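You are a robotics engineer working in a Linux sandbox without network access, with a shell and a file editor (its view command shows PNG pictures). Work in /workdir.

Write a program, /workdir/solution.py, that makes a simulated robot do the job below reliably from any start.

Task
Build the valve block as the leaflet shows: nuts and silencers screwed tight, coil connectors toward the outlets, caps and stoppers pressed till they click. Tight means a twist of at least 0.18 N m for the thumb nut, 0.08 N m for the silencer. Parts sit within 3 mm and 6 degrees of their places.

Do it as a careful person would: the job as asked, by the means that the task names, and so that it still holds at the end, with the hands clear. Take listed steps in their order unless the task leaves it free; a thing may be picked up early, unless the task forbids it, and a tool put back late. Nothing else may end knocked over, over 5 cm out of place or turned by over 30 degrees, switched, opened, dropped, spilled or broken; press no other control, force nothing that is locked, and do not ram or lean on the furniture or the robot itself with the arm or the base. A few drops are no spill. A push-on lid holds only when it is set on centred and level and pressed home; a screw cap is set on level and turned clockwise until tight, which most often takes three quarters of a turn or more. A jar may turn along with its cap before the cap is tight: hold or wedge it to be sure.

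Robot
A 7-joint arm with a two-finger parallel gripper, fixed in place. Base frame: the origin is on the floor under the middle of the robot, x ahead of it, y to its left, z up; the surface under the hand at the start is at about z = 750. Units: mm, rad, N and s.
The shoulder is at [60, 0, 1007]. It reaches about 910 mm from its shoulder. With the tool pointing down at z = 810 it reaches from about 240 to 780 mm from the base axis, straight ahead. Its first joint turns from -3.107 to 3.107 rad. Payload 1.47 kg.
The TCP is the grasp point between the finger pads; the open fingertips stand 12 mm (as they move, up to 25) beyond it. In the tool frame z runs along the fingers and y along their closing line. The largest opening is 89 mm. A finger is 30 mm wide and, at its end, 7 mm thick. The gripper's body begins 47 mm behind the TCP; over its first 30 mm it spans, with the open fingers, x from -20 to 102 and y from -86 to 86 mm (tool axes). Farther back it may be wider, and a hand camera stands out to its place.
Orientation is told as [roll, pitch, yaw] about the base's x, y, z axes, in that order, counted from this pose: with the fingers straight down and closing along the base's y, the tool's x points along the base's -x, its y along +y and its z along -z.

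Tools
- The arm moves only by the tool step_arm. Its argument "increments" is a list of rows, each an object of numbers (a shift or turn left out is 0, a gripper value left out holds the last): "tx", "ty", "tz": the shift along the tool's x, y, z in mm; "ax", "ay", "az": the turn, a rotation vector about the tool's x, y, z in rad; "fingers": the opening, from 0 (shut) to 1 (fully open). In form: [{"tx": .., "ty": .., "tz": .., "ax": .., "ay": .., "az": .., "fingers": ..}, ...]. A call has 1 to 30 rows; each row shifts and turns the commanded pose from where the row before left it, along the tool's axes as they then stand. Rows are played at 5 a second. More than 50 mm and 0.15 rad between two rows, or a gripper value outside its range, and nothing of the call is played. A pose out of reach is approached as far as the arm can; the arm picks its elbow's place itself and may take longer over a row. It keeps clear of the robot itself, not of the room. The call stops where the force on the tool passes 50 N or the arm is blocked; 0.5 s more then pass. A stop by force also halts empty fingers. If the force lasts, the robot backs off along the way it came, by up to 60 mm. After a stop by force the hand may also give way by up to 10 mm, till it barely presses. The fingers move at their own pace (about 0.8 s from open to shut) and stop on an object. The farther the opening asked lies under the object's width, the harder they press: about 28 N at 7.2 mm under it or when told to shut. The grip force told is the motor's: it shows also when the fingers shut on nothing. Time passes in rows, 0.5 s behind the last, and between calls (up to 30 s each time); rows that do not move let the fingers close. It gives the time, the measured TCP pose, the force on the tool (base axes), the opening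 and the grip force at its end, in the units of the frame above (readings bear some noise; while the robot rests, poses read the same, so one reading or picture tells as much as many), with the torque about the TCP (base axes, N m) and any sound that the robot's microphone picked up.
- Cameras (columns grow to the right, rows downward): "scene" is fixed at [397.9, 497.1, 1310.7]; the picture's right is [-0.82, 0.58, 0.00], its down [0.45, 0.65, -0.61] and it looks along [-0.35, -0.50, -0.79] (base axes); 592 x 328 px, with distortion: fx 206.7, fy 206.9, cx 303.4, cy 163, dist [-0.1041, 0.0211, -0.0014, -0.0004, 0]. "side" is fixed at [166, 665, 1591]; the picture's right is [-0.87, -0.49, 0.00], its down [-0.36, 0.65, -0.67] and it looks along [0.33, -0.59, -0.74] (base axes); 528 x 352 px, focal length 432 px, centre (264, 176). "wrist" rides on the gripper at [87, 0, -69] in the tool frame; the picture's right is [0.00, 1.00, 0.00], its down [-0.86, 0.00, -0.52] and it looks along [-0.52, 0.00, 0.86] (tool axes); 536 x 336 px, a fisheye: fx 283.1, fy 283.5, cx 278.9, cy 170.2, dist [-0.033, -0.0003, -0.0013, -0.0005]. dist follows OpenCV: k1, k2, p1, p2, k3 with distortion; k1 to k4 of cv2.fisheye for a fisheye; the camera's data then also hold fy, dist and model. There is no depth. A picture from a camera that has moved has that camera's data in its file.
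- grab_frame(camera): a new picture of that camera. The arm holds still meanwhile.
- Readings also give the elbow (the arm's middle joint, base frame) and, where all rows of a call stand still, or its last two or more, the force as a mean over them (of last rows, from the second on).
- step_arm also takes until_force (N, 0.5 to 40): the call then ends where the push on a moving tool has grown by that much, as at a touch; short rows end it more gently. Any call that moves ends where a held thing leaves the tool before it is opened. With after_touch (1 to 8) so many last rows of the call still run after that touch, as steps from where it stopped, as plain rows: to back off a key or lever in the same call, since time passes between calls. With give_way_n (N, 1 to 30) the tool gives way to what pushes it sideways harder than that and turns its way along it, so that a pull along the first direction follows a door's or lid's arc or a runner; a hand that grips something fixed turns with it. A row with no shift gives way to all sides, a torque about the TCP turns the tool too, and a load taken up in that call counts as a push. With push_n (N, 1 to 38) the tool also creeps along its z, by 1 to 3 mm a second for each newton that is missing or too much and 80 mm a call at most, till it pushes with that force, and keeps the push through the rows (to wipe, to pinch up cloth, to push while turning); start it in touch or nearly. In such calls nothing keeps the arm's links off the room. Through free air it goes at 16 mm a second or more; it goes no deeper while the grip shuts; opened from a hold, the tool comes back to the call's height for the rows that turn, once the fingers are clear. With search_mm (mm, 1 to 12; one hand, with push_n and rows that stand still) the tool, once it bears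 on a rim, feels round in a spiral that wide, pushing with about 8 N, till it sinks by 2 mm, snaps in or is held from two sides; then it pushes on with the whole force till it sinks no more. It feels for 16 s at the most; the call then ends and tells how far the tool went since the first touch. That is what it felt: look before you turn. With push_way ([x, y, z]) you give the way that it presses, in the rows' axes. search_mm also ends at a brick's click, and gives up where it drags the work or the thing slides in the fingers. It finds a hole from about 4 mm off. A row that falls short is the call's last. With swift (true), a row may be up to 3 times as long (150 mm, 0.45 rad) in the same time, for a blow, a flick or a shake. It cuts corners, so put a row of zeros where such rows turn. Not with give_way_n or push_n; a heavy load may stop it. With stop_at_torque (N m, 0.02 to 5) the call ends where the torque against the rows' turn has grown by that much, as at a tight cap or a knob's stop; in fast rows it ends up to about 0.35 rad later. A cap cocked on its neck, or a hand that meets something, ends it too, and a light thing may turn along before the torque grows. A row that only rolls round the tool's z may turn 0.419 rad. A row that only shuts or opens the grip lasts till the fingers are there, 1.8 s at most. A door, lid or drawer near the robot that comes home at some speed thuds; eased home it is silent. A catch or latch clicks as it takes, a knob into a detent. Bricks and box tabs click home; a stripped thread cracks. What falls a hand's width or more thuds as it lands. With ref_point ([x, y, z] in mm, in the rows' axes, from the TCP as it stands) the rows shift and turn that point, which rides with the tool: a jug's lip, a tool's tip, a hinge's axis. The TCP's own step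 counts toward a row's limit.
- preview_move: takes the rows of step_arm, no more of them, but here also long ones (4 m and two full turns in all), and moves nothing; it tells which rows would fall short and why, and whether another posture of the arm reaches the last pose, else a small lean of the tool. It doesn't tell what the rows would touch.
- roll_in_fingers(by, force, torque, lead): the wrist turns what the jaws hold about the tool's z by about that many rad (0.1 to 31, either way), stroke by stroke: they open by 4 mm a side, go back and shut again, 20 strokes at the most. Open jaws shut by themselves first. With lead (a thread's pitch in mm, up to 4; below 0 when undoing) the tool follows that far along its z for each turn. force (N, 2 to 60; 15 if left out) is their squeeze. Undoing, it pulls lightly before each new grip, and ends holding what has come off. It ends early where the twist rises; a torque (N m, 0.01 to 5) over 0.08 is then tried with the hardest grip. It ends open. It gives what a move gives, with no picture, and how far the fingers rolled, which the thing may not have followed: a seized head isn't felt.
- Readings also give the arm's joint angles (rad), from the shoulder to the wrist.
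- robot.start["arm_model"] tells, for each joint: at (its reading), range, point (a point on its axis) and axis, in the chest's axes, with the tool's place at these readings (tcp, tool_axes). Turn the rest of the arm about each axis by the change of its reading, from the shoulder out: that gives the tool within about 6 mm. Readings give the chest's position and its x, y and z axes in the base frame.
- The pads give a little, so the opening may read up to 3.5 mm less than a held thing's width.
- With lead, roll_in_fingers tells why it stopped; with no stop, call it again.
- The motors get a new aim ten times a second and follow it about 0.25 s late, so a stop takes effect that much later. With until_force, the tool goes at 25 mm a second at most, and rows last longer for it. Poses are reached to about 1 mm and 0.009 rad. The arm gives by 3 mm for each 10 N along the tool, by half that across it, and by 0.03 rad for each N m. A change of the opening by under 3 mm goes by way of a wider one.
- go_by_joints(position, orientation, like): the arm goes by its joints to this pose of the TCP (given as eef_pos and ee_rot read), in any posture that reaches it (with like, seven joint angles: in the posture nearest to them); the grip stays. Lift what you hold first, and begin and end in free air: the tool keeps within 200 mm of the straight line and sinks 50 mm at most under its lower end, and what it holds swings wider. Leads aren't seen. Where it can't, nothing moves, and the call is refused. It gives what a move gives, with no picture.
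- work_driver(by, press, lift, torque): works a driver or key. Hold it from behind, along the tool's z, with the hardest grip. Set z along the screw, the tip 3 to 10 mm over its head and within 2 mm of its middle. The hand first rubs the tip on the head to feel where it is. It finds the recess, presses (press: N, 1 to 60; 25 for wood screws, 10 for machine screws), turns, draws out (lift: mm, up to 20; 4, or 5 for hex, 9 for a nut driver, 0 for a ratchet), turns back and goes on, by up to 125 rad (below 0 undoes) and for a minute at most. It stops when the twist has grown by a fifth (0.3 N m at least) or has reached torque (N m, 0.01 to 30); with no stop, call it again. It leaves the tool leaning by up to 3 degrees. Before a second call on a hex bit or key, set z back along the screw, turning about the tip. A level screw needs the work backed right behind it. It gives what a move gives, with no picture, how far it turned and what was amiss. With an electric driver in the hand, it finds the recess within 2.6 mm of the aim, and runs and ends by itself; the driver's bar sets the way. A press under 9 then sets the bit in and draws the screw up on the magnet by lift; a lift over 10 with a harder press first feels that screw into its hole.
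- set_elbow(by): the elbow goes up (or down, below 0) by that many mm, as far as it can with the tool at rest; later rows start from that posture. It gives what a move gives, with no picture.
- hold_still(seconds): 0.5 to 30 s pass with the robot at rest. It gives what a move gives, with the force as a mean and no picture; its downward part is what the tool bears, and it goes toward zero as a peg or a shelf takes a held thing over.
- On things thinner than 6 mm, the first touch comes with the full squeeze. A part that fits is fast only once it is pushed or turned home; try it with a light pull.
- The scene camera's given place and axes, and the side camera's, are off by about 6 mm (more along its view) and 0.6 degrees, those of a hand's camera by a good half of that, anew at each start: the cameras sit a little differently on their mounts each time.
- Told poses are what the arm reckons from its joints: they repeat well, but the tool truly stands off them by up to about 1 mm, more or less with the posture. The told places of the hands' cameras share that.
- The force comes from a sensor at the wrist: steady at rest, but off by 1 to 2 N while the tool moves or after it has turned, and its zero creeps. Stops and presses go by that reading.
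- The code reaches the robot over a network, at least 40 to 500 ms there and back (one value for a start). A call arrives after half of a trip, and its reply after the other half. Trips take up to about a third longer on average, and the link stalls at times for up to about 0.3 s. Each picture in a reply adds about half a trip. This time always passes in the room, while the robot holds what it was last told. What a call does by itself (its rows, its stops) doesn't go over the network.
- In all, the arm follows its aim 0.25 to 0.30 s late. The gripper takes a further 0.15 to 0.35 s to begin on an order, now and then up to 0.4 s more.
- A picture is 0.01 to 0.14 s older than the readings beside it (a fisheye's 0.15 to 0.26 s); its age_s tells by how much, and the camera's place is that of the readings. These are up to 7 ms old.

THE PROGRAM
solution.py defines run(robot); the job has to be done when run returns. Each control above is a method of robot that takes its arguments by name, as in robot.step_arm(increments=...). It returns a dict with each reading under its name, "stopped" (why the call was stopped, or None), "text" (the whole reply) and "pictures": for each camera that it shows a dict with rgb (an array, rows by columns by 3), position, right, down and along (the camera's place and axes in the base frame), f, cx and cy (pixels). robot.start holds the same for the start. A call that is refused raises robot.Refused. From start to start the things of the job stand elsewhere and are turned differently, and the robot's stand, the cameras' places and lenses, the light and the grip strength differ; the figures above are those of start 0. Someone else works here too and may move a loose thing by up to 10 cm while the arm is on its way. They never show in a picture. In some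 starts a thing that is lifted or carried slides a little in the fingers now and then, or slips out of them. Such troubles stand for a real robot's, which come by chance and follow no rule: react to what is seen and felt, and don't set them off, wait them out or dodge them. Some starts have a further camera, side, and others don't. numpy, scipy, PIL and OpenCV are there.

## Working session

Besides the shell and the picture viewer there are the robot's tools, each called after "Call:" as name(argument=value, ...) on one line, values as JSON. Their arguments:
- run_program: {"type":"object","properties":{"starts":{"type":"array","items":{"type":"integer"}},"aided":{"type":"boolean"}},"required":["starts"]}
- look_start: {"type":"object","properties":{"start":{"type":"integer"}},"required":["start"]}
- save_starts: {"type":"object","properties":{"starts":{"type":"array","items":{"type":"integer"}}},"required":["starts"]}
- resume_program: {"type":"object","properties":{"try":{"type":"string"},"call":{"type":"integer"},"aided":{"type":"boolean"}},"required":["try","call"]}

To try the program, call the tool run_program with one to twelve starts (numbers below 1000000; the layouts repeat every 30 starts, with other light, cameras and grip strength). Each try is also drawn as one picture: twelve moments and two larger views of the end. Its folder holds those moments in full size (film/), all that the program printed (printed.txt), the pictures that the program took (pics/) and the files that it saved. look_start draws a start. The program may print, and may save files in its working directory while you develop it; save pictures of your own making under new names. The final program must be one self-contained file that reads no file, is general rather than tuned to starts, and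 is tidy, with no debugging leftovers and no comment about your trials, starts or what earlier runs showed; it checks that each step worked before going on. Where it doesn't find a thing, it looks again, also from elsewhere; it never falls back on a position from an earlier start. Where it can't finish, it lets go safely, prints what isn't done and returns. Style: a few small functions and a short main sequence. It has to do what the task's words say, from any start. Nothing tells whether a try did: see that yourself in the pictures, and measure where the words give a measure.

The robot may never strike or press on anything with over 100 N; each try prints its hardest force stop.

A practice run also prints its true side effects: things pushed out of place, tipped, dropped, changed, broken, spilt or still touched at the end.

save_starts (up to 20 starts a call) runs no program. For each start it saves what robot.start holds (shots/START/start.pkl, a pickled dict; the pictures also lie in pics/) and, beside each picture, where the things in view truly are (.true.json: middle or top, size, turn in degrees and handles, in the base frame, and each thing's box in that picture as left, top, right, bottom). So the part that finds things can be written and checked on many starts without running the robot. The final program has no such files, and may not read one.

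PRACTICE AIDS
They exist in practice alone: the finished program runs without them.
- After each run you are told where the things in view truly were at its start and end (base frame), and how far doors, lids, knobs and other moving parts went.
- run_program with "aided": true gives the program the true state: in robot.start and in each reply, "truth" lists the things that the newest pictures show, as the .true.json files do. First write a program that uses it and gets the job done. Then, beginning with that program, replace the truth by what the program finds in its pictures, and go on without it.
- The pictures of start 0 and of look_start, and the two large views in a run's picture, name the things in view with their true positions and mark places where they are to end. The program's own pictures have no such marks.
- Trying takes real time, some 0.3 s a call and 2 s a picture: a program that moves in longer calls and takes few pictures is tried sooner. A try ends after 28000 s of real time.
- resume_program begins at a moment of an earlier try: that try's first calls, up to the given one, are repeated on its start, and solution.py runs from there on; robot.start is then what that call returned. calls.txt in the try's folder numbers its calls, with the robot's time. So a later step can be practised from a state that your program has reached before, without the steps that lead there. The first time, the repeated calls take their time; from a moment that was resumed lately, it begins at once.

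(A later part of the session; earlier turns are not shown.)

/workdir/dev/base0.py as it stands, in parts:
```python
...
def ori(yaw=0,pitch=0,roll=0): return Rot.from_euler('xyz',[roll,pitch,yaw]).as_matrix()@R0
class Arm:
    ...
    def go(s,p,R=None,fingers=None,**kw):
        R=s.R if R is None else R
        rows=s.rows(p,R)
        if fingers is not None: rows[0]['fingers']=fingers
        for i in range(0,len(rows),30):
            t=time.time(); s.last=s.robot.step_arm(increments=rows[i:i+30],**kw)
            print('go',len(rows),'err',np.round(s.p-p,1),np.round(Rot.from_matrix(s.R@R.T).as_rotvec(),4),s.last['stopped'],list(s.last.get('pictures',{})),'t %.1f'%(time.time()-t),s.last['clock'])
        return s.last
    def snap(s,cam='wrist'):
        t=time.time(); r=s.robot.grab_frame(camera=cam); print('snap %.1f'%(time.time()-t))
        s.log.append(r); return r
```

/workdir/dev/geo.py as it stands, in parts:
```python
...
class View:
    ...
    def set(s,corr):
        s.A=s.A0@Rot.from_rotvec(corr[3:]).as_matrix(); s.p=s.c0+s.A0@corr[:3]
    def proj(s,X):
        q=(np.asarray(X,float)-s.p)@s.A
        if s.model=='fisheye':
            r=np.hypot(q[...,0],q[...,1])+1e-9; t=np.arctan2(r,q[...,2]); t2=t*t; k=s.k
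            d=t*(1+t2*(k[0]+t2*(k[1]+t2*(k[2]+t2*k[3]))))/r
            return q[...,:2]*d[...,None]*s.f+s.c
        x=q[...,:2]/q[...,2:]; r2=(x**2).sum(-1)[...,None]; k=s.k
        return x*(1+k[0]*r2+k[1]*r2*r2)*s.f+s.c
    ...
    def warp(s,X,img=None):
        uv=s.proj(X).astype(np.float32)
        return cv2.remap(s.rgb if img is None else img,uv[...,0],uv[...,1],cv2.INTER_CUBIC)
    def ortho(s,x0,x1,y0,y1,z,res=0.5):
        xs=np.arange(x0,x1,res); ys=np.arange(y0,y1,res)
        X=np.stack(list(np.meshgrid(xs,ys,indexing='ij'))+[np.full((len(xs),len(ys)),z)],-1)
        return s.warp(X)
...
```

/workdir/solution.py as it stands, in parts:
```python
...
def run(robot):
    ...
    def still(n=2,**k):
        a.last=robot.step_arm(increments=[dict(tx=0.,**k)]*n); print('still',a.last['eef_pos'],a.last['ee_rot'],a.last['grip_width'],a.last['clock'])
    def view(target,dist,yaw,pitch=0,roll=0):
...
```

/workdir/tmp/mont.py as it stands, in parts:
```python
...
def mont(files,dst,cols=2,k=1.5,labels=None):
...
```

View /workdir/tmp/a.png

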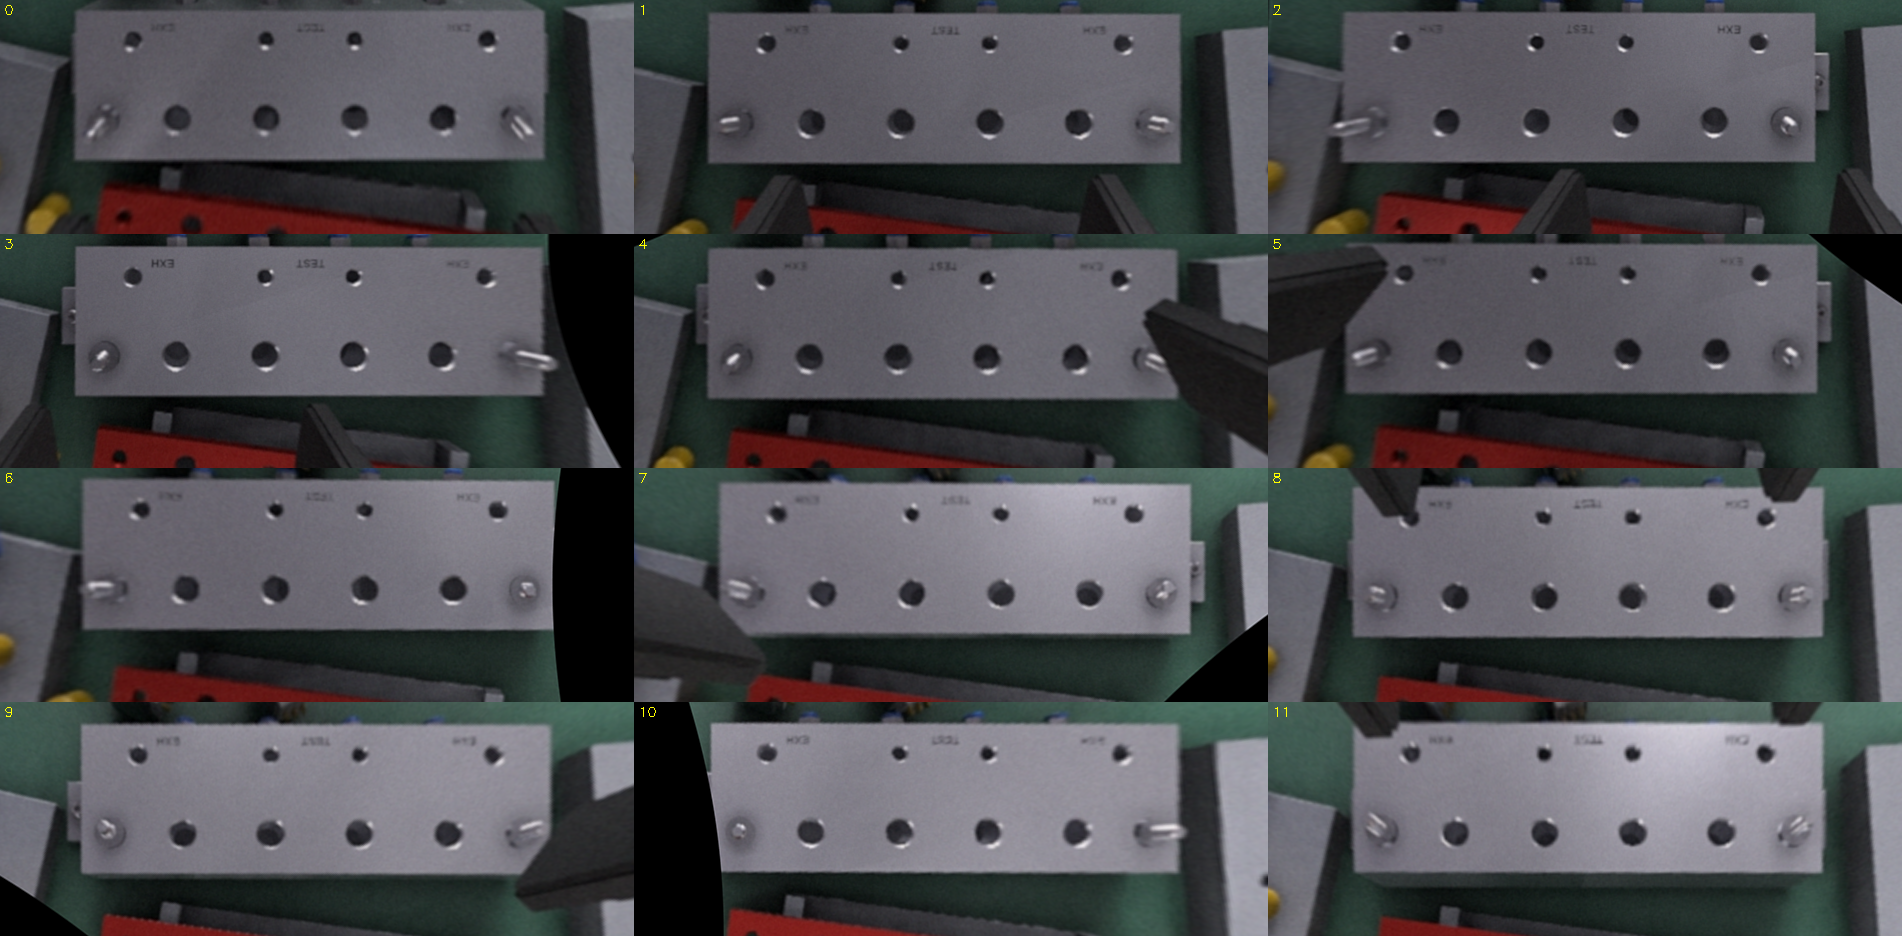

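```bash
cd /workdir; cat >> dev/geo.py <<'E'
from scipy.optimize import least_squares
def sample(img,uv):
    uv=uv.astype(np.float32); sh=uv.shape[:-1]; u=uv.reshape(-1,1,2) if uv.ndim!=3 else uv
    o=cv2.remap(img,u[...,0],u[...,1],cv2.INTER_LINEAR)
    return o.reshape(sh+img.shape[2:])
def edges(v,X,T,reach):
    if not hasattr(v,'f32'): v.f32=cv2.GaussianBlur(v.rgb.astype(np.float32),(0,0),0.7)
    uv=v.proj(X); t=v.proj(X+T*0.1)-uv; t/=np.linalg.norm(t,axis=1,keepdims=True)+1e-12; n=t[:,::-1]*[1,-1]
    s=np.arange(-reach-1,reach+1.01,0.5)
    P=sum(sample(v.f32,uv[:,None]+n[:,None]*s[:,None]+t[:,None]*k) for k in(-1,0,1))/3
    g=np.linalg.norm(P[:,2:]-P[:,:-2],axis=2); s=s[1:-1]
    i=np.argmax((g*np.exp(-0.5*(s/reach)**2))[:,1:-1],1)+1; r=np.arange(len(i))
    a,b,c=g[r,i-1],g[r,i],g[r,i+1]
    off=s[i]+0.5*np.clip(0.5*(a-c)/np.minimum(a-2*b+c,-1e-6),-1,1)
    h,w=v.rgb.shape[:2]
    ok=(uv[:,0]>8)&(uv[:,0]<w-8)&(uv[:,1]>8)&(uv[:,1]<h-8)&(np.hypot(*(uv-v.c).T)<255)&(b>4)
    return uv+n*off[:,None],n,ok*np.minimum(b/15,1)
def circle(c,r,n=16):
    a=np.arange(n)*2*np.pi/n; e=np.stack([np.cos(a),np.sin(a),0*a],1)
    return np.array(c)+r*e,np.stack([-np.sin(a),np.cos(a),0*a],1)
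def line(a,b,n):
    a=np.array(a,float); b=np.array(b,float); t=(np.arange(n)+.5)/n
    return a+(b-a)*t[:,None],np.tile((b-a)/np.linalg.norm(b-a),(n,1))
def rect(x0,x1,y0,y1,z,n=20):
    c=[(x0,y0,z),(x1,y0,z),(x1,y1,z),(x0,y1,z)]
    return join([line(c[i],c[(i+1)%4],n) for i in range(4)])
def join(L): return np.concatenate([l[0] for l in L]),np.concatenate([l[1] for l in L])
def rz(a): return Rot.from_rotvec([0,0,a]).as_matrix()
def fit(model,x,views,reaches=(8,5,3,2,2),calib=False,scale=0.5,verbose=True):
    x=np.array(x,float)
    for reach in reaches:
        if calib: [v.set(x[-6:]) for v in views]
        X,T=model(x); E=[edges(v,X,T,reach) for v in views]
        def res(x):
            if calib: [v.set(x[-6:]) for v in views]
            X,_=model(x)
            return np.concatenate([((v.proj(X)-q)*n).sum(1)*w for v,(q,n,w) in zip(views,E)])
        o=least_squares(res,x,loss='cauchy',f_scale=max(scale,reach/4),x_scale='jac'); x=o.x
    r=res(x); 
    if verbose: print('med',np.median(np.abs(r[r!=0])),'n',(r!=0).sum())
    return x
def draw(v,X,k=3,box=None,col=(0,255,255)):
    im=cv2.resize(v.rgb[...,::-1].copy(),None,fx=k,fy=k,interpolation=cv2.INTER_CUBIC)
    for p in v.proj(X):
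        if np.all(np.abs(p)<3000): cv2.circle(im,tuple(((p+.5)*k-.5).round().astype(int)),1,col,-1)
    if box is not None: im=im[int(box[1]*k):int(box[3]*k),int(box[0]*k):int(box[2]*k)]
    return im
E
cat > tmp/t2.py <<'E'
import sys; sys.path+=['dev','tmp']
from geo import *; from mont import mont
np.set_printoptions(precision=3,suppress=True,linewidth=150)
L=pickle.load(open('runs/005_start0/log.pkl','rb'))
R0=np.diag([-1.,1,-1])
def model(x):
    cx,cy,z,yaw,l,w,bx,sp,br,px,ey,er,tr=x[:13]
    P=[rect(-w/2,w/2,-l/2,l/2,0)]+[circle((bx,sp*k,0),br) for k in(-1.5,-.5,.5,1.5)]+[circle((px,s*ey,0),er,10) for s in(-1,1)]+[circle((px,s*sp/2,0),tr,10) for s in(-1,1)]
    X,T=join(P); return X@rz(yaw).T+[cx,cy,z],T@rz(yaw).T
for mode in (0,1):
    V=[View(r['pictures']['wrist']) for r in L]
    if mode:
        for r,v in zip(L,V):
            R=Rot.from_euler('xyz',r['read']['ee_rot']).as_matrix()@R0
            v.c0=r['read']['eef_pos']+R@[86.8,0,-70]; v.A0=R@Rot.from_rotvec([-.4255,-.4263,1.529]).as_matrix(); v.set(np.zeros(6))
    x=fit(model,[543,-2,786,0,283,89,20,53.3,8,-27,106,6,5]+[0]*6,V[:14],calib=True)
    print(x)
    for v in V[:14]:
        y=fit(lambda y:model(np.r_[y,x[4:]]),x[:4],[v],reaches=(3,2),verbose=False); print(y-x[:4])
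    print('cam in tool',[np.round((Rot.from_euler('xyz',r['read']['ee_rot']).as_matrix()@R0).T@(v.p-r['read']['eef_pos']),2) for r,v in zip(L[:1],V)])
E
python3 tmp/t2.py; python3 - <<'E'
import json,glob
S=set()
for f in glob.glob('/workdir/shots/*/pics/*.true.json'):
    for t in json.load(open(f))['things']: S.add((t['name'],tuple(t['size'])))
print(S)
import pickle
for s in range(0,40,3):
    d=pickle.load(open(f'/workdir/shots/{s}/start.pkl','rb')); w=d['pictures']['wrist']
    import numpy as np
    from scipy.spatial.transform import Rotation as Rot
    R=Rot.from_euler('xyz',d['ee_rot']).as_matrix()@np.diag([-1.,1,-1])
    print(s,list(d['pictures']),d['chest position'],w['f'],w['cx'],w['cy'],w['rgb'].shape,np.round(R.T@(w['position']-d['eef_pos']),1),np.round(R.T@w['along'],3),d['joint angles'])
E
```

```text
med 0.3301137061462416 n 2479
[544.161  -1.207 781.856  -0.001 285.447  90.994  20.629  53.834   7.692 -27.238 107.649   4.831   3.936   1.409   1.247   1.794  -0.001   0.005
   0.001]
[-0.172 -0.088  0.473  0.002]
[ 0.126  0.126  0.596 -0.001]
[ 0.037  0.028 -0.02   0.   ]
[ 0.043  0.021 -0.07  -0.   ]
[-0.01  -0.014 -0.175 -0.001]
[-0.059 -0.264 -0.124  0.001]
[ 0.213  0.436  0.913 -0.001]
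[-0.046  0.013 -0.161 -0.   ]
[ 0.114 -0.059 -0.291 -0.   ]
[-0.253  0.186 -0.526 -0.   ]
[-0.03  -0.388  0.076  0.   ]
[-0.095  0.136  0.066  0.001]
[-0.49  -0.138 -0.422  0.001]
[-0.587  0.267 -0.71   0.   ]
cam in tool [array([ 85.5 ,   0.88, -69.41])]
med 0.332346166865478 n 2480
[545.126  -0.111 781.603   0.    285.53   90.982  20.609  53.838   7.663 -27.266 107.599   4.838   3.922   1.293   1.03    2.028  -0.001   0.006
   0.   ]
[-0.125 -0.342  0.264  0.001]
[ 0.028 -0.013  0.261 -0.   ]
[ 0.071  0.027 -0.324 -0.   ]
[ 0.05   0.089  0.154 -0.001]
[ 0.069 -0.55   0.105 -0.   ]
[ 0.158 -0.086 -0.045  0.001]
[ 0.118  0.42   0.559 -0.001]
[-0.098 -0.18  -0.408  0.   ]
[ 0.083  0.11  -0.216  0.   ]
[-0.464  0.071 -0.324 -0.001]
[-0.242 -0.46   0.644  0.002]
[-0.073  0.397 -0.114  0.001]
[-0.09   0.044 -0.911  0.   ]
[-0.447  0.154 -0.619  0.001]
cam in tool [array([ 84.87,   1.29, -68.8 ])]
{('valve cartridge', (24.0, 24.0, 68.0)), ('coil cap', (21.0, 21.0, 14.0)), ('retaining plate', (280.0, 34.0, 6.0)), ('thumb nut', (27.0, 27.0, 16.0)), ('solenoid coil', (30.0, 42.0, 30.0)), ('silencer', (21.0, 18.0, 37.0)), ('test port stopper', (16.0, 16.0, 34.0))}
0 ['scene', 'wrist', 'side'] [-0.0, -0.1, 1007.0] 283.1 278.9 170.2 (336, 536, 3) [ 87.2  -0.7 -70. ] [-0.516 -0.002  0.856] [1.332, -0.819, -0.906, 2.096, -0.614, 1.618, -2.559]
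3 ['scene', 'wrist', 'side'] [-0.1, 0.0, 1006.9] 283.1 278.9 170.2 (336, 536, 3) [ 86.6   0.5 -70. ] [-0.518  0.002  0.855] [1.573, -0.902, -1.218, 1.876, -0.833, 1.642, -2.681]
6 ['scene', 'wrist', 'side'] [-0.1, -0.1, 1007.1] 283.1 278.9 170.2 (336, 536, 3) [ 87.3   0.8 -69.9] [-0.517 -0.001  0.856] [1.325, -0.806, -0.761, 2.18, -0.522, 1.604, -2.417]
9 ['scene', 'wrist', 'side'] [-0.0, 0.1, 1007.0] 283.1 278.9 170.2 (336, 536, 3) [ 87.4  -0.1 -70. ] [-0.517  0.001  0.856] [-0.695, -0.138, 0.038, 1.95, 0.005, 1.328, 2.484]
12 ['scene', 'wrist', 'side'] [0.0, -0.0, 1007.1] 283.1 278.9 170.2 (336, 536, 3) [ 86.9   0.4 -69.6] [-0.517  0.002  0.856] [-0.656, -0.361, 0.12, 2.04, 0.044, 1.463, 2.592]
15 ['scene', 'wrist', 'side'] [-0.0, -0.1, 1007.1] 283.1 278.9 170.2 (336, 536, 3) [ 86.1   0.  -69.6] [-0.517  0.     0.856] [0.637, -0.047, 0.01, 1.885, 0.0, 1.304, -2.494]
18 ['scene', 'wrist', 'side'] [-0.0, -0.1, 1007.0] 283.1 278.9 170.2 (336, 536, 3) [ 86.5  -0.6 -69.7] [-0.516 -0.001  0.856] [-0.649, -0.166, 0.035, 2.037, 0.005, 1.271, 2.524]
21 ['scene', 'wrist', 'side'] [-0.0, -0.1, 1007.0] 283.1 278.9 170.2 (336, 536, 3) [ 86.7   0.6 -69.4] [-0.518  0.001  0.855] [-0.686, -0.223, 0.045, 1.981, 0.01, 1.384, 2.499]
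24 ['scene', 'wrist', 'side'] [-0.1, 0.1, 1006.9] 283.1 278.9 170.2 (336, 536, 3) [ 87.3  -0.3 -69.7] [-0.517  0.     0.856] [0.773, -0.017, 0.045, 1.908, 0.0, 1.251, -2.323]
27 ['scene', 'wrist', 'side'] [-0.0, -0.0, 1007.2] 283.1 278.9 170.2 (336, 536, 3) [ 87.4   0.2 -69.8] [-0.516  0.001  0.856] [1.367, -0.782, -0.885, 2.042, -0.578, 1.646, -2.538]
30 ['scene', 'wrist', 'side'] [-0.0, -0.0, 1007.0] 283.1 278.9 170.2 (336, 536, 3) [ 86.5   0.9 -69.7] [-0.518 -0.001  0.856] [0.559, 0.01, 0.012, 1.644, -0.003, 1.487, -2.574]
33 ['scene', 'wrist', 'side'] [-0.0, -0.0, 1006.9] 283.1 278.9 170.2 (336, 536, 3) [ 87.1  -0.5 -70. ] [-0.517 -0.003  0.856] [0.833, -0.143, -0.353, 2.012, -0.052, 1.265, -2.641]
36 ['scene', 'wrist', 'side'] [0.1, 0.1, 1006.9] 283.1 278.9 170.2 (336, 536, 3) [ 87.2  -0.5 -69.9] [-0.517  0.001  0.856] [1.161, -0.269, -0.559, 1.998, -0.145, 1.374, -2.496]
39 ['scene', 'wrist', 'side'] [0.1, 0.2, 1006.9] 283.1 278.9 170.2 (336, 536, 3) [ 87.6   0.2 -69.8] [-0.517 -0.     0.856] [1.166, -0.866, -0.775, 2.089, -0.569, 1.723, -2.637]
```

```bash
cd /workdir; cat >> dev/geo.py <<'E'
R0=np.diag([-1.,1,-1])
def load(run,corr=np.zeros(6)):
    L=pickle.load(open(run+'/log.pkl','rb')); V=[]
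    for r in L:
        v=View(r['pictures']['wrist']); R=Rot.from_euler('xyz',r['read']['ee_rot']).as_matrix()@R0
        v.c0=r['read']['eef_pos']+R@[86.8,0,-70]; v.A0=R@Rot.from_rotvec([-.4255,-.4263,1.529]).as_matrix(); v.set(corr); v.R=R; v.tcp=np.array(r['read']['eef_pos']); v.read=r['read']; V.append(v)
    return V
C0=np.array([1.293,1.03,2.028,-0.001,0.006,0])
E
cat > tmp/t3.py <<'E'
import sys; sys.path+=['dev','tmp']
from geo import *; from mont import mont
np.set_printoptions(precision=3,suppress=True,linewidth=150)
V=load('runs/005_start0',C0)
def grid(im,x0,y0,res,step=20):
    im=im[...,::-1].copy()
    for i in range(0,im.shape[0],int(step/res)): cv2.line(im,(0,i),(8,i),(0,255,255)); cv2.putText(im,'%d'%(x0+i*res),(9,i+4),0,.35,(0,255,255))
    for i in range(0,im.shape[1],int(2*step/res)): cv2.line(im,(i,im.shape[0]-8),(i,im.shape[0]),(0,255,255)); cv2.putText(im,'%d'%(y0+i*res),(i-10,im.shape[0]-10),0,.35,(0,255,255))
    return im
ims=[grid(V[i].ortho(470,730,150,470,774,0.5),470,150,.5) for i in(14,15,16)]+[grid(V[i].ortho(480,740,-460,-140,766,0.5),480,-460,.5) for i in(17,18,19)]+[grid(V[i].ortho(580,720,-160,160,z,0.5),580,-160,.5) for i,z in((11,772),(11,753),(0,753))]
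mont(ims,'tmp/a.png',3,1)
E
python3 tmp/t3.py
cat dev/base0.py > solution.py; cat >> solution.py <<'E'
def run(robot):
    a=Arm(robot)
    def still(n=2,**k):
        a.last=robot.step_arm(increments=[dict(tx=0.,**k)]*n)
    def view(target,dist,yaw,pitch=0,roll=0,up=True):
        R=ori(yaw,pitch,roll)
        cam=np.array([87,0,-69.]); al=np.array([-0.52,0,0.86]); 
        p=np.array(target)-R@(cam+al*dist)
        if up: a.go([a.p[0],a.p[1],900]); a.go([p[0],p[1],900],R)
        a.go(p,R); still(); s=a.snap(); s['read']=a.last; print(a.last['joint angles'],a.last['eef_pos'])
    still(5,fingers=0.0)
    T=[546,454,784]
    view(T,150,0.5,-0.3); view(T,170,0.5,-0.55,up=False); view(T,150,-0.5,-0.4)
    T=[444,335,767]
    view(T,150,0.5,-0.3); view(T,190,0.5,-0.55,up=False)
    T=[722,262,759]
    view(T,170,0,0.0); view(T,170,-1,0.0)
    T=[621,369,782]
    view(T,150,0,-0.3); view(T,170,0,-0.55,up=False)
    T=[537,-233,781]
    view(T,150,-0.4,-0.3);  view(T,150,-1.3,-0.3); view(T,150,-1.9,-0.45); view(T,140,-2.5,-0.2)
    T=[487,-452,757]
    view(T,150,-0.7,-0.3); view(T,190,-0.7,-0.5,up=False)
    T=[565,-127,790]
    view(T,150,-1.5,-0.4); view([640,-100,760],190,-2.2,-0.3); view([660,100,760],190,-3.1,-0.1)
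    pickle.dump(a.log,open('log.pkl','wb'))
E
```

```text
(no output)
```

View /workdir/tmp/a.png

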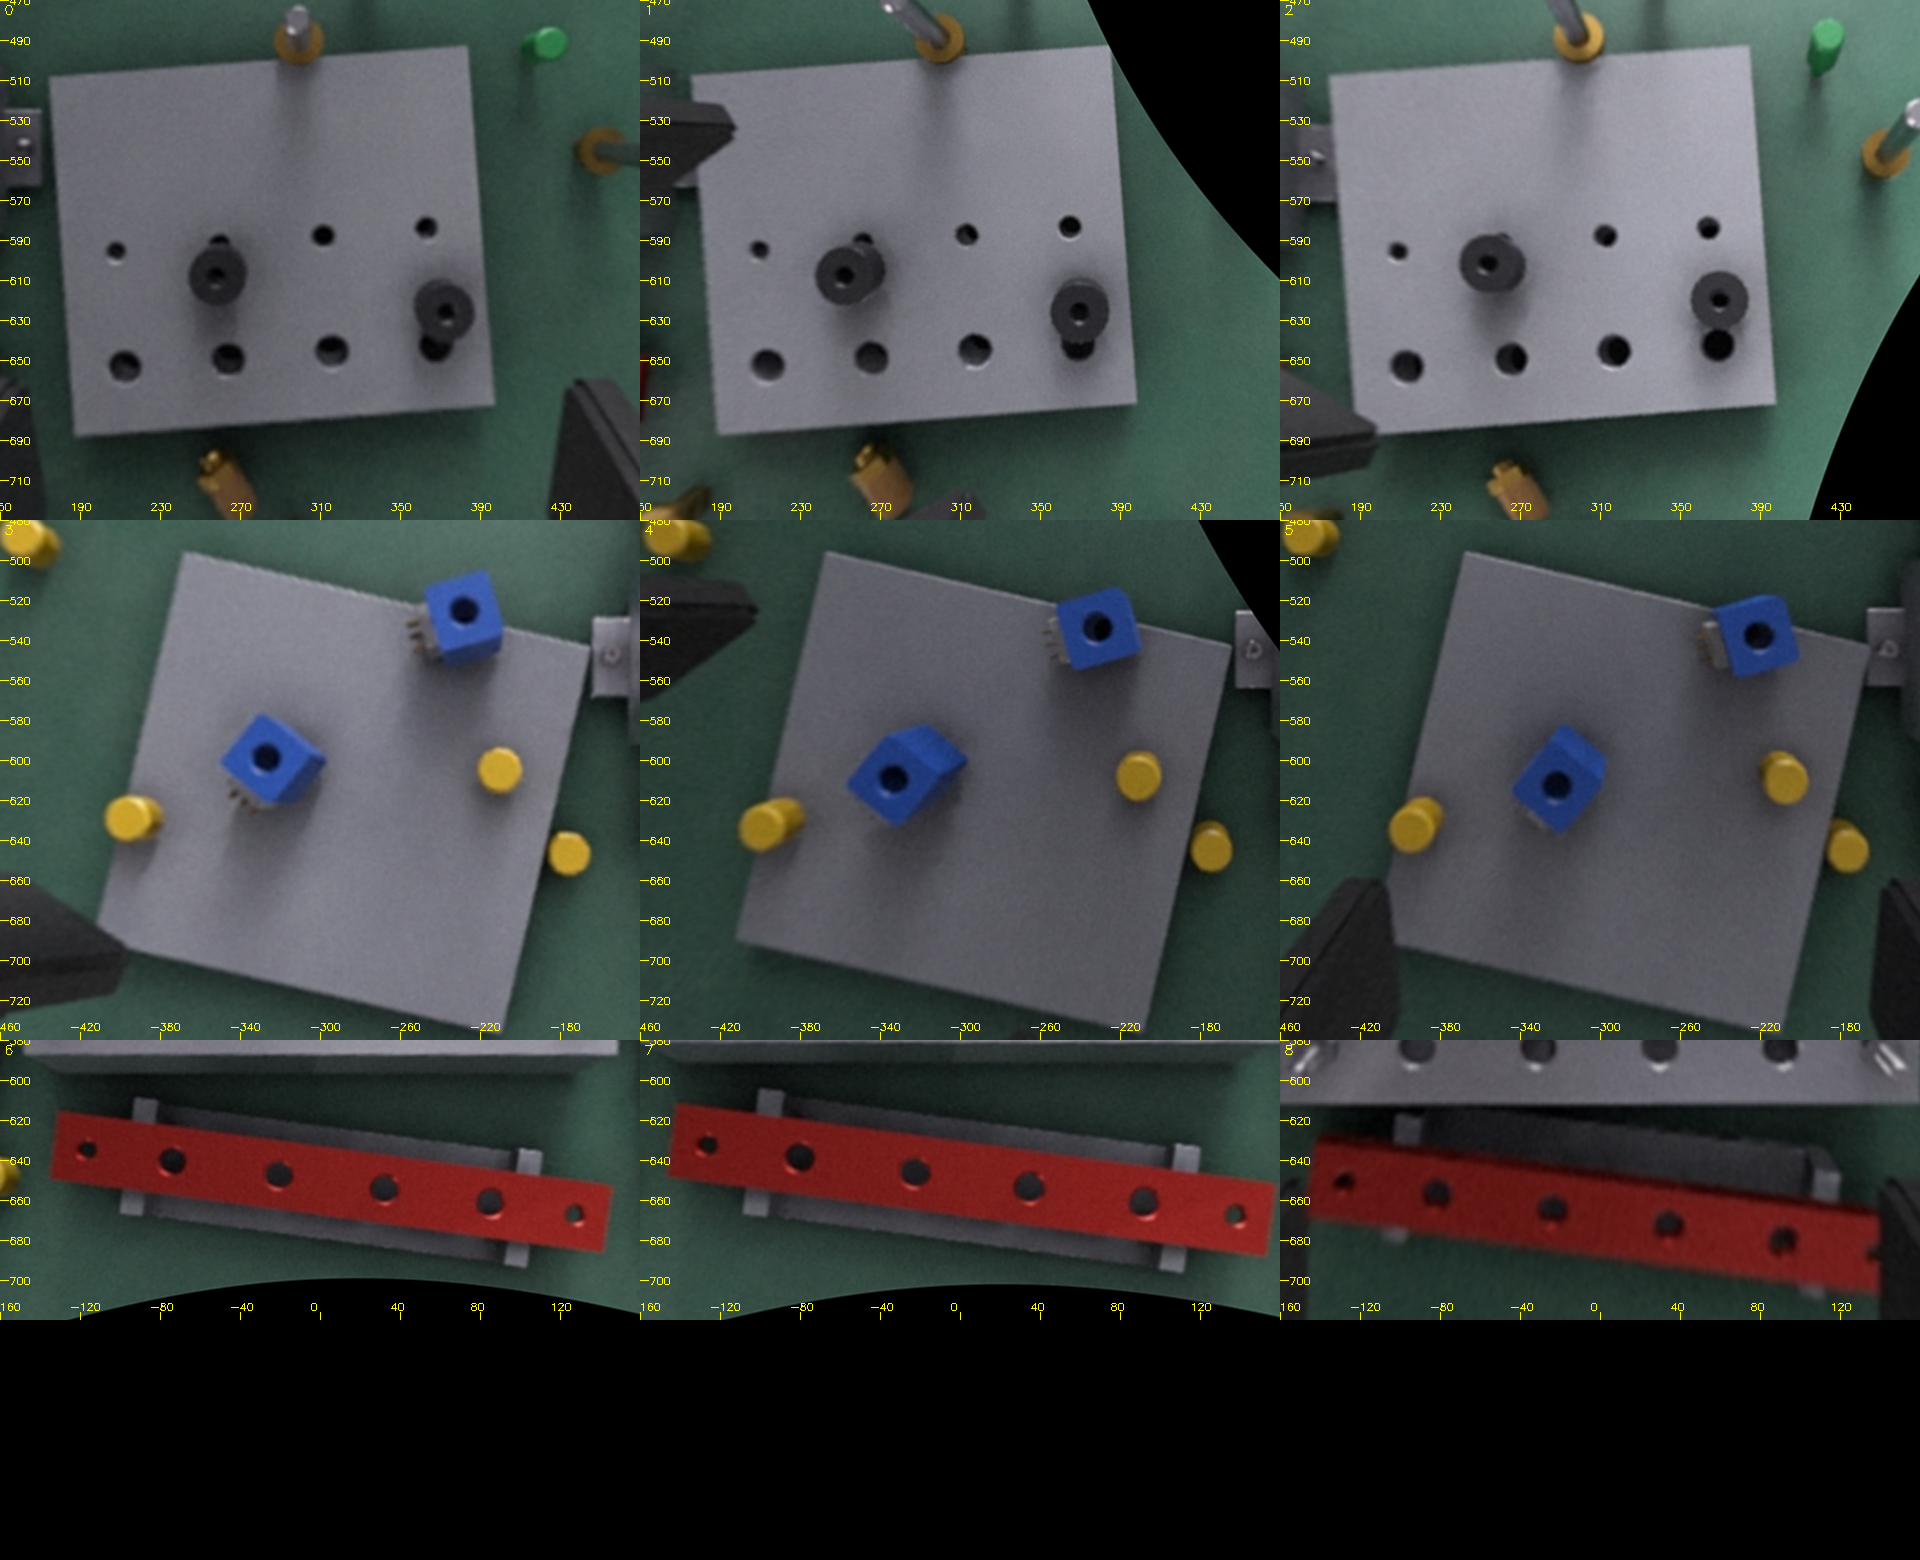

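Call:
run_program(starts=[0])

```text
start 0: the program ran to its end; ended at 99 s after 83 calls; force stops 0; side effects: none; picture: runs/006_start0/film.png
truly, at the start (base frame, mm): valve cartridge middle [739.0, 156.0, 784.0], turned 25.0 degrees; solenoid coil middle [467.0, -18.0, 765.0], turned 116.0 degrees; valve cartridge middle [490.0, 300.0, 789.0], turned -97.0 degrees; solenoid coil middle [607.0, -321.0, 781.0], turned 50.0 degrees; valve cartridge middle [546.0, 454.0, 784.0], turned -108.0 degrees; solenoid coil middle [467.0, -108.0, 765.0], turned 156.0 degrees; valve cartridge middle [787.0, 384.0, 784.0], turned 79.0 degrees; solenoid coil middle [537.0, -233.0, 781.0], turned 16.0 degrees; retaining plate middle [651.0, 5.0, 769.0], turned -98.0 degrees; coil cap middle [647.0, -176.0, 757.0], turned 167.0 degrees; coil cap middle [606.0, -211.0, 773.0], turned -64.0 degrees; coil cap middle [629.0, -389.0, 773.0], turned -1.0 degrees; coil cap middle [487.0, -452.0, 757.0], turned 32.0 degrees; thumb nut middle [621.0, 369.0, 782.0], turned 75.0 degrees; silencer middle [722.0, 262.0, 759.0], turned -61.0 degrees; test port stopper middle [444.0, 335.0, 767.0], turned 28.0 degrees
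truly, at the end (base frame, mm): valve cartridge middle [739.0, 156.0, 784.0], turned 25.0 degrees; solenoid coil middle [467.0, -18.0, 765.0], turned 116.0 degrees; valve cartridge middle [490.0, 300.0, 789.0], turned -97.0 degrees; solenoid coil middle [607.0, -321.0, 781.0], turned 50.0 degrees; valve cartridge middle [546.0, 454.0, 784.0], turned -108.0 degrees; solenoid coil middle [467.0, -108.0, 765.0], turned 156.0 degrees; valve cartridge middle [787.0, 384.0, 784.0], turned 79.0 degrees; solenoid coil middle [537.0, -233.0, 781.0], turned 16.0 degrees; retaining plate middle [651.0, 5.0, 769.0], turned -98.0 degrees; coil cap middle [647.0, -176.0, 757.0], turned 167.0 degrees; coil cap middle [606.0, -211.0, 773.0], turned -64.0 degrees; coil cap middle [629.0, -389.0, 773.0], turned -1.0 degrees; coil cap middle [487.0, -452.0, 757.0], turned 32.0 degrees; thumb nut middle [621.0, 369.0, 782.0], turned 75.0 degrees; silencer middle [722.0, 262.0, 759.0], turned -61.0 degrees; test port stopper middle [444.0, 335.0, 767.0], turned 28.0 degrees
365, -1.988] [579.8, 368.9, 846.9]
go 2 err [-0.1 -0.5 -0.4] [-0.    -0.     0.002] None [] t 1.2 48.7
go 14 err [-1.5  0.6 -0.9] [ 0.0044 -0.0019  0.0015] None [] t 3.5 53.5
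go 2 err [0.6 0.5 0.3] [ 0.003  -0.0002  0.0009] None [] t 1.4 54.6
snap 1.6
[-1.707, 0.668, 1.283, 2.211, -1.08, 0.663, -2.468] [529.0, -229.4, 841.6]
go 2 err [-0.4 -0.3 -0.3] [0. 0. 0.] None [] t 0.8 57.1
go 7 err [ 1.1  0.2 -0.2] [-0.0099  0.0022 -0.0055] None [] t 1.4 59.2
go 2 err [-0.8  0.7  0. ] [ 0.0078 -0.0018  0.0012] None [] t 1.5 60.5
snap 1.5
[-1.372, 0.501, 1.07, 2.114, -0.979, 0.831, -1.532] [533.9, -223.7, 841.3]
go 2 err [ 0.  -0.4 -0.2] [-0.0014 -0.0024  0.0006] None [] t 0.8 62.8
go 5 err [ 0.2  0.2 -0.1] [-0.0025 -0.0011 -0.0031] None [] t 1.0 64.5
go 2 err [-0.1  0.7 -0. ] [-0.0013  0.0023  0.0041] None [] t 1.3 65.6
snap 1.8
[-1.028, 0.574, 0.895, 1.911, -0.993, 1.178, -0.887] [542.5, -215.2, 839.1]
go 2 err [-0.7 -0.7  0.2] [ 0.0004 -0.002   0.0009] None [] t 0.8 68.0
go 5 err [ 1.4 -0.2 -0.4] [ 0.0018 -0.0024 -0.005 ] None [] t 1.0 69.6
go 2 err [-1.1  0.1  0.1] [-0.0042  0.0056  0.004 ] None [] t 1.3 70.7
snap 1.3
[-1.127, 0.607, 0.866, 1.827, -0.696, 1.136, -0.599] [533.1, -234.4, 834.1]
go 2 err [-0.5 -0.7  0. ] [0. 0. 0.] None [] t 0.8 73.1
go 13 err [ 0.7  0.8 -0.5] [ 0.0056 -0.0008 -0.0025] None [] t 2.3 76.4
go 2 err [-0.3 -0.4 -0.7] [-0.0035  0.0003 -0.0029] None [] t 1.4 77.6
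snap 1.2
[-1.717, 0.84, 1.026, 1.857, -1.061, 0.71, -2.608] [479.9, -446.2, 816.3]
go 2 err [-0.8 -0.2  0. ] [-0.0006 -0.0008  0.002 ] None [] t 0.8 80.0
snap 1.2
[-1.922, 0.653, 1.049, 2.159, -1.293, 0.372, -2.377] [444.1, -416.6, 834.0]
go 2 err [-1.2  0.8  0. ] [0. 0. 0.] None [] t 0.8 82.3
go 8 err [ 0.3 -1.2  0.3] [-0.0073  0.0041  0.001 ] None [] t 2.2 85.4
go 2 err [0.4 0.8 0. ] [-0.     0.     0.001] None [] t 0.7 86.5
snap 2.7
[-1.014, 0.52, 1.042, 2.033, -1.016, 1.068, -1.054] [565.0, -111.4, 848.2]
go 2 err [-0.1  0.3  0.6] [ 0.0001 -0.0018  0.0008] None [] t 0.8 89.6
go 6 err [-0.7 -0.1 -0.8] [ 0.0039  0.0054 -0.0051] None [] t 1.2 91.5
go 2 err [0.7 0.2 0.5] [-0.0023 -0.0066  0.0051] None [] t 0.7 92.6
snap 3.0
[-0.538, 0.888, 0.819, 1.311, -0.831, 1.452, -0.586] [663.3, -68.3, 847.3]
go 2 err [ 0.   0.  -0.5] [-0.    -0.     0.001] None [] t 0.8 95.0
go 7 err [ 1.  -1.   0.4] [-0.002   0.0009 -0.0048] None [] t 1.3 97.0
go 2 err [0.5 0.3 0.4] [ 0.    -0.001 -0.004] None [] t 0.7 98.1
snap 2.7
[-0.332, 0.902, 0.796, 1.257, -0.592, 1.325, 0.421] [681.4, 101.5, 853.3]
```

```bash
cd /workdir; cat > tmp/t4.py <<'E'
import sys; sys.path+=['dev','tmp']
from geo import *; from mont import mont
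V=load('runs/006_start0',C0)
Ts=[[546,454,784]]*3+[[444,335,767]]*2+[[722,262,759]]*2+[[621,369,782]]*2+[[537,-233,781]]*4+[[487,-452,757]]*2+[[565,-127,790],[640,-100,760],[660,100,760]]
ims=[]
for v,T in zip(V,Ts):
    T=np.array(T,float); d=T-v.p; d/=np.linalg.norm(d); r=np.cross(d,[0,0,1]); r/=np.linalg.norm(r); dn=np.cross(d,r)
    s=np.arange(-38,38,0.24)
    im=v.warp(T+s[:,None,None]*dn+s[None,:,None]*r)[...,::-1].copy()
    im=(255*(im/255.)**0.7).astype(np.uint8); ims.append(im)
mont(ims,'tmp/a.png',6,1)
E
python3 tmp/t4.py
```

```text
(no output)
```

View /workdir/tmp/a.png

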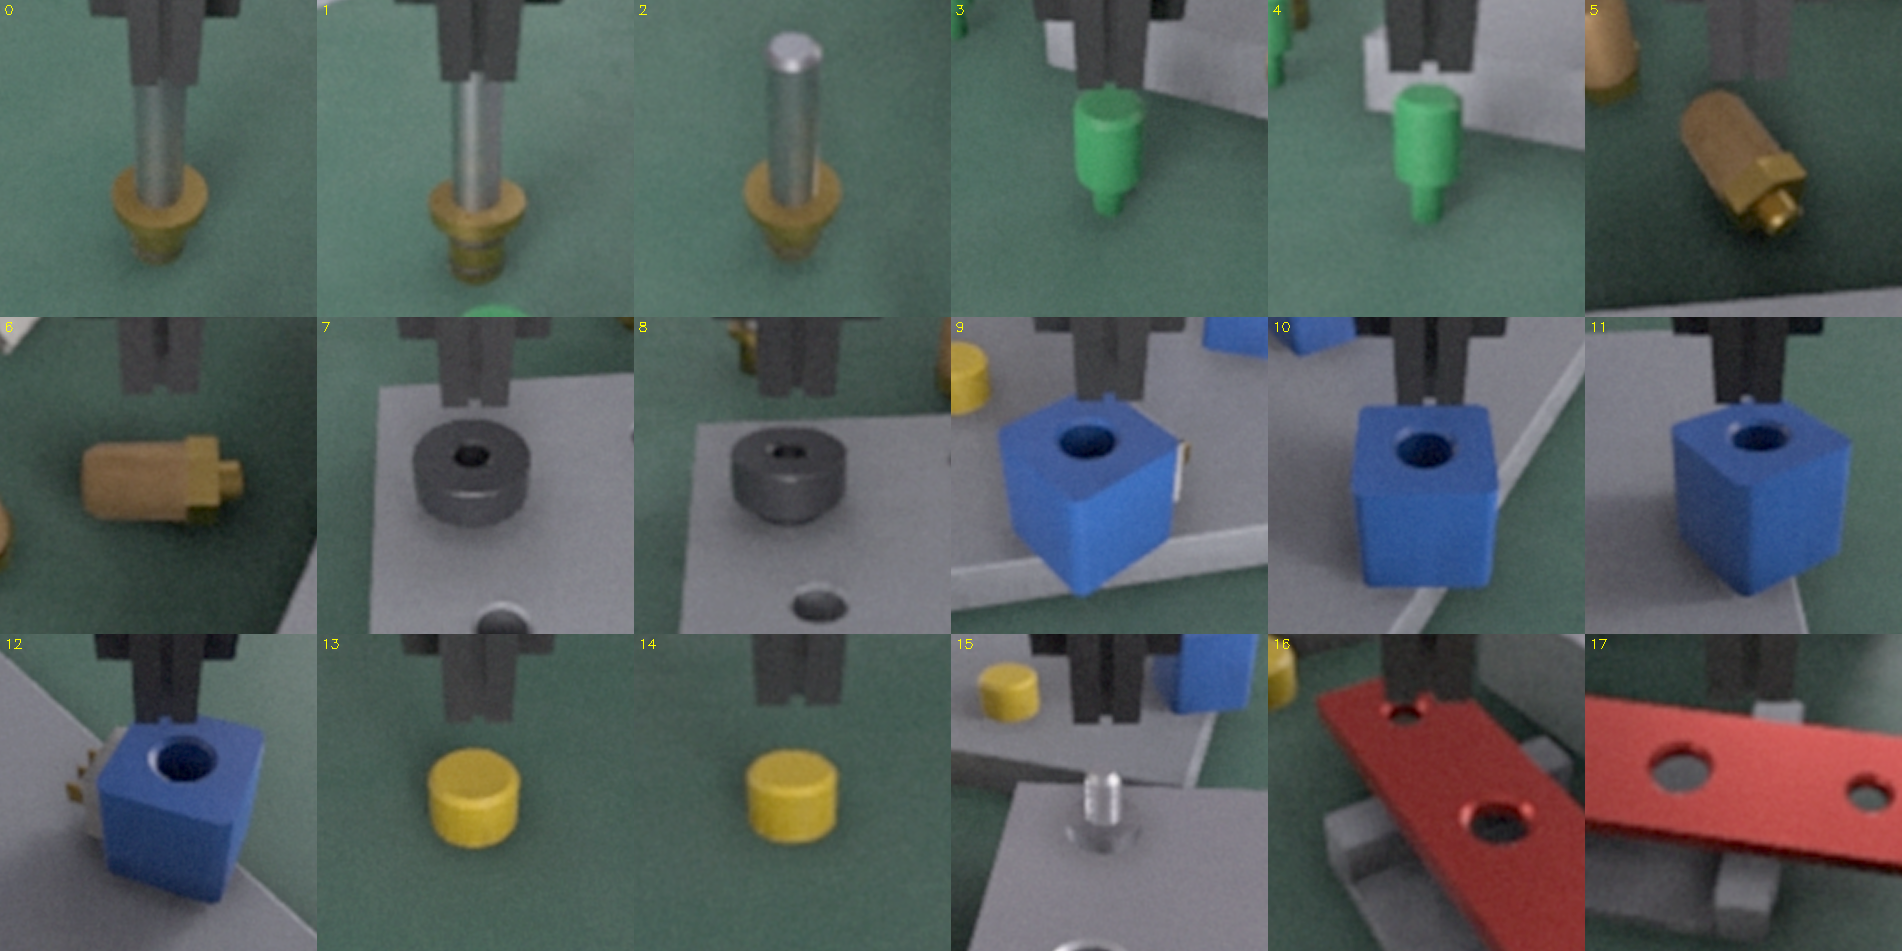

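```bash
cd /workdir; cat > tmp/t5.py <<'E'
import sys; sys.path+=['dev','tmp']
from geo import *; from mont import mont
V=load('runs/005_start0',C0)
ims=[]
res=0.25
for v in V[-6:]:
    ys=np.arange(-80,80,res); zs=np.arange(-60,35,res)
    X=np.stack([np.full((len(zs),len(ys)),15.)]+list(np.meshgrid(ys,zs)),-1)
    im=v.warp(X@v.R.T+v.tcp)[...,::-1].copy(); im=(255*(im/255.)**0.5).astype(np.uint8)
    for z in range(-60,35,10): cv2.line(im,(0,int((z+60)/res)),(im.shape[1],int((z+60)/res)),(0,160,160)); cv2.putText(im,str(z),(0,int((z+60)/res)),0,.4,(0,255,255))
    for y in range(-80,80,10): cv2.line(im,(int((y+80)/res),0),(int((y+80)/res),im.shape[0]),(0,160,160)); cv2.putText(im,str(y),(int((y+80)/res),im.shape[0]-3),0,.35,(0,255,255))
    ims.append(im)
mont(ims,'tmp/a.png',3,1,labels=[str(v.read['grip_width']) for v in V[-6:]])
E
python3 tmp/t5.py; python3 - <<'E'
import sys; sys.path+=['/workdir/dev','/workdir/tmp']
from geo import *; from mont import mont
import os; os.chdir('/workdir')
ims=[]
for s in (0,3,4,6,7,9,11,12,16,17):
    d=pickle.load(open(f'shots/{s}/start.pkl','rb')); v=View(d['pictures']['side'])
    R=Rot.from_euler('xyz',d['ee_rot']).as_matrix()@R0
    res=0.8; xs=np.arange(-140,160,res); zs=np.arange(-330,40,res)
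    xx,zz=np.meshgrid(xs,zs); X=np.stack([xx,0*xx,zz],-1)
    im=v.warp(X@R.T+d['eef_pos'])[...,::-1].copy()
    for z in range(-300,40,50): cv2.line(im,(0,int((z+330)/res)),(im.shape[1],int((z+330)/res)),(0,160,160)); cv2.putText(im,str(z),(0,int((z+330)/res)),0,.4,(0,255,255))
    for y in range(-100,160,50): cv2.line(im,(int((y+140)/res),0),(int((y+140)/res),im.shape[0]),(0,160,160)); cv2.putText(im,str(y),(int((y+140)/res),im.shape[0]-3),0,.35,(0,255,255))
    w=R.T@(d['eef_pos']-v.p); cv2.putText(im,str(np.round(w/np.linalg.norm(w),2)),(40,30),0,.45,(0,0,255))
    ims.append(im)
mont(ims,'tmp/b.png',5,1)
E
```

```text
(no output)
```

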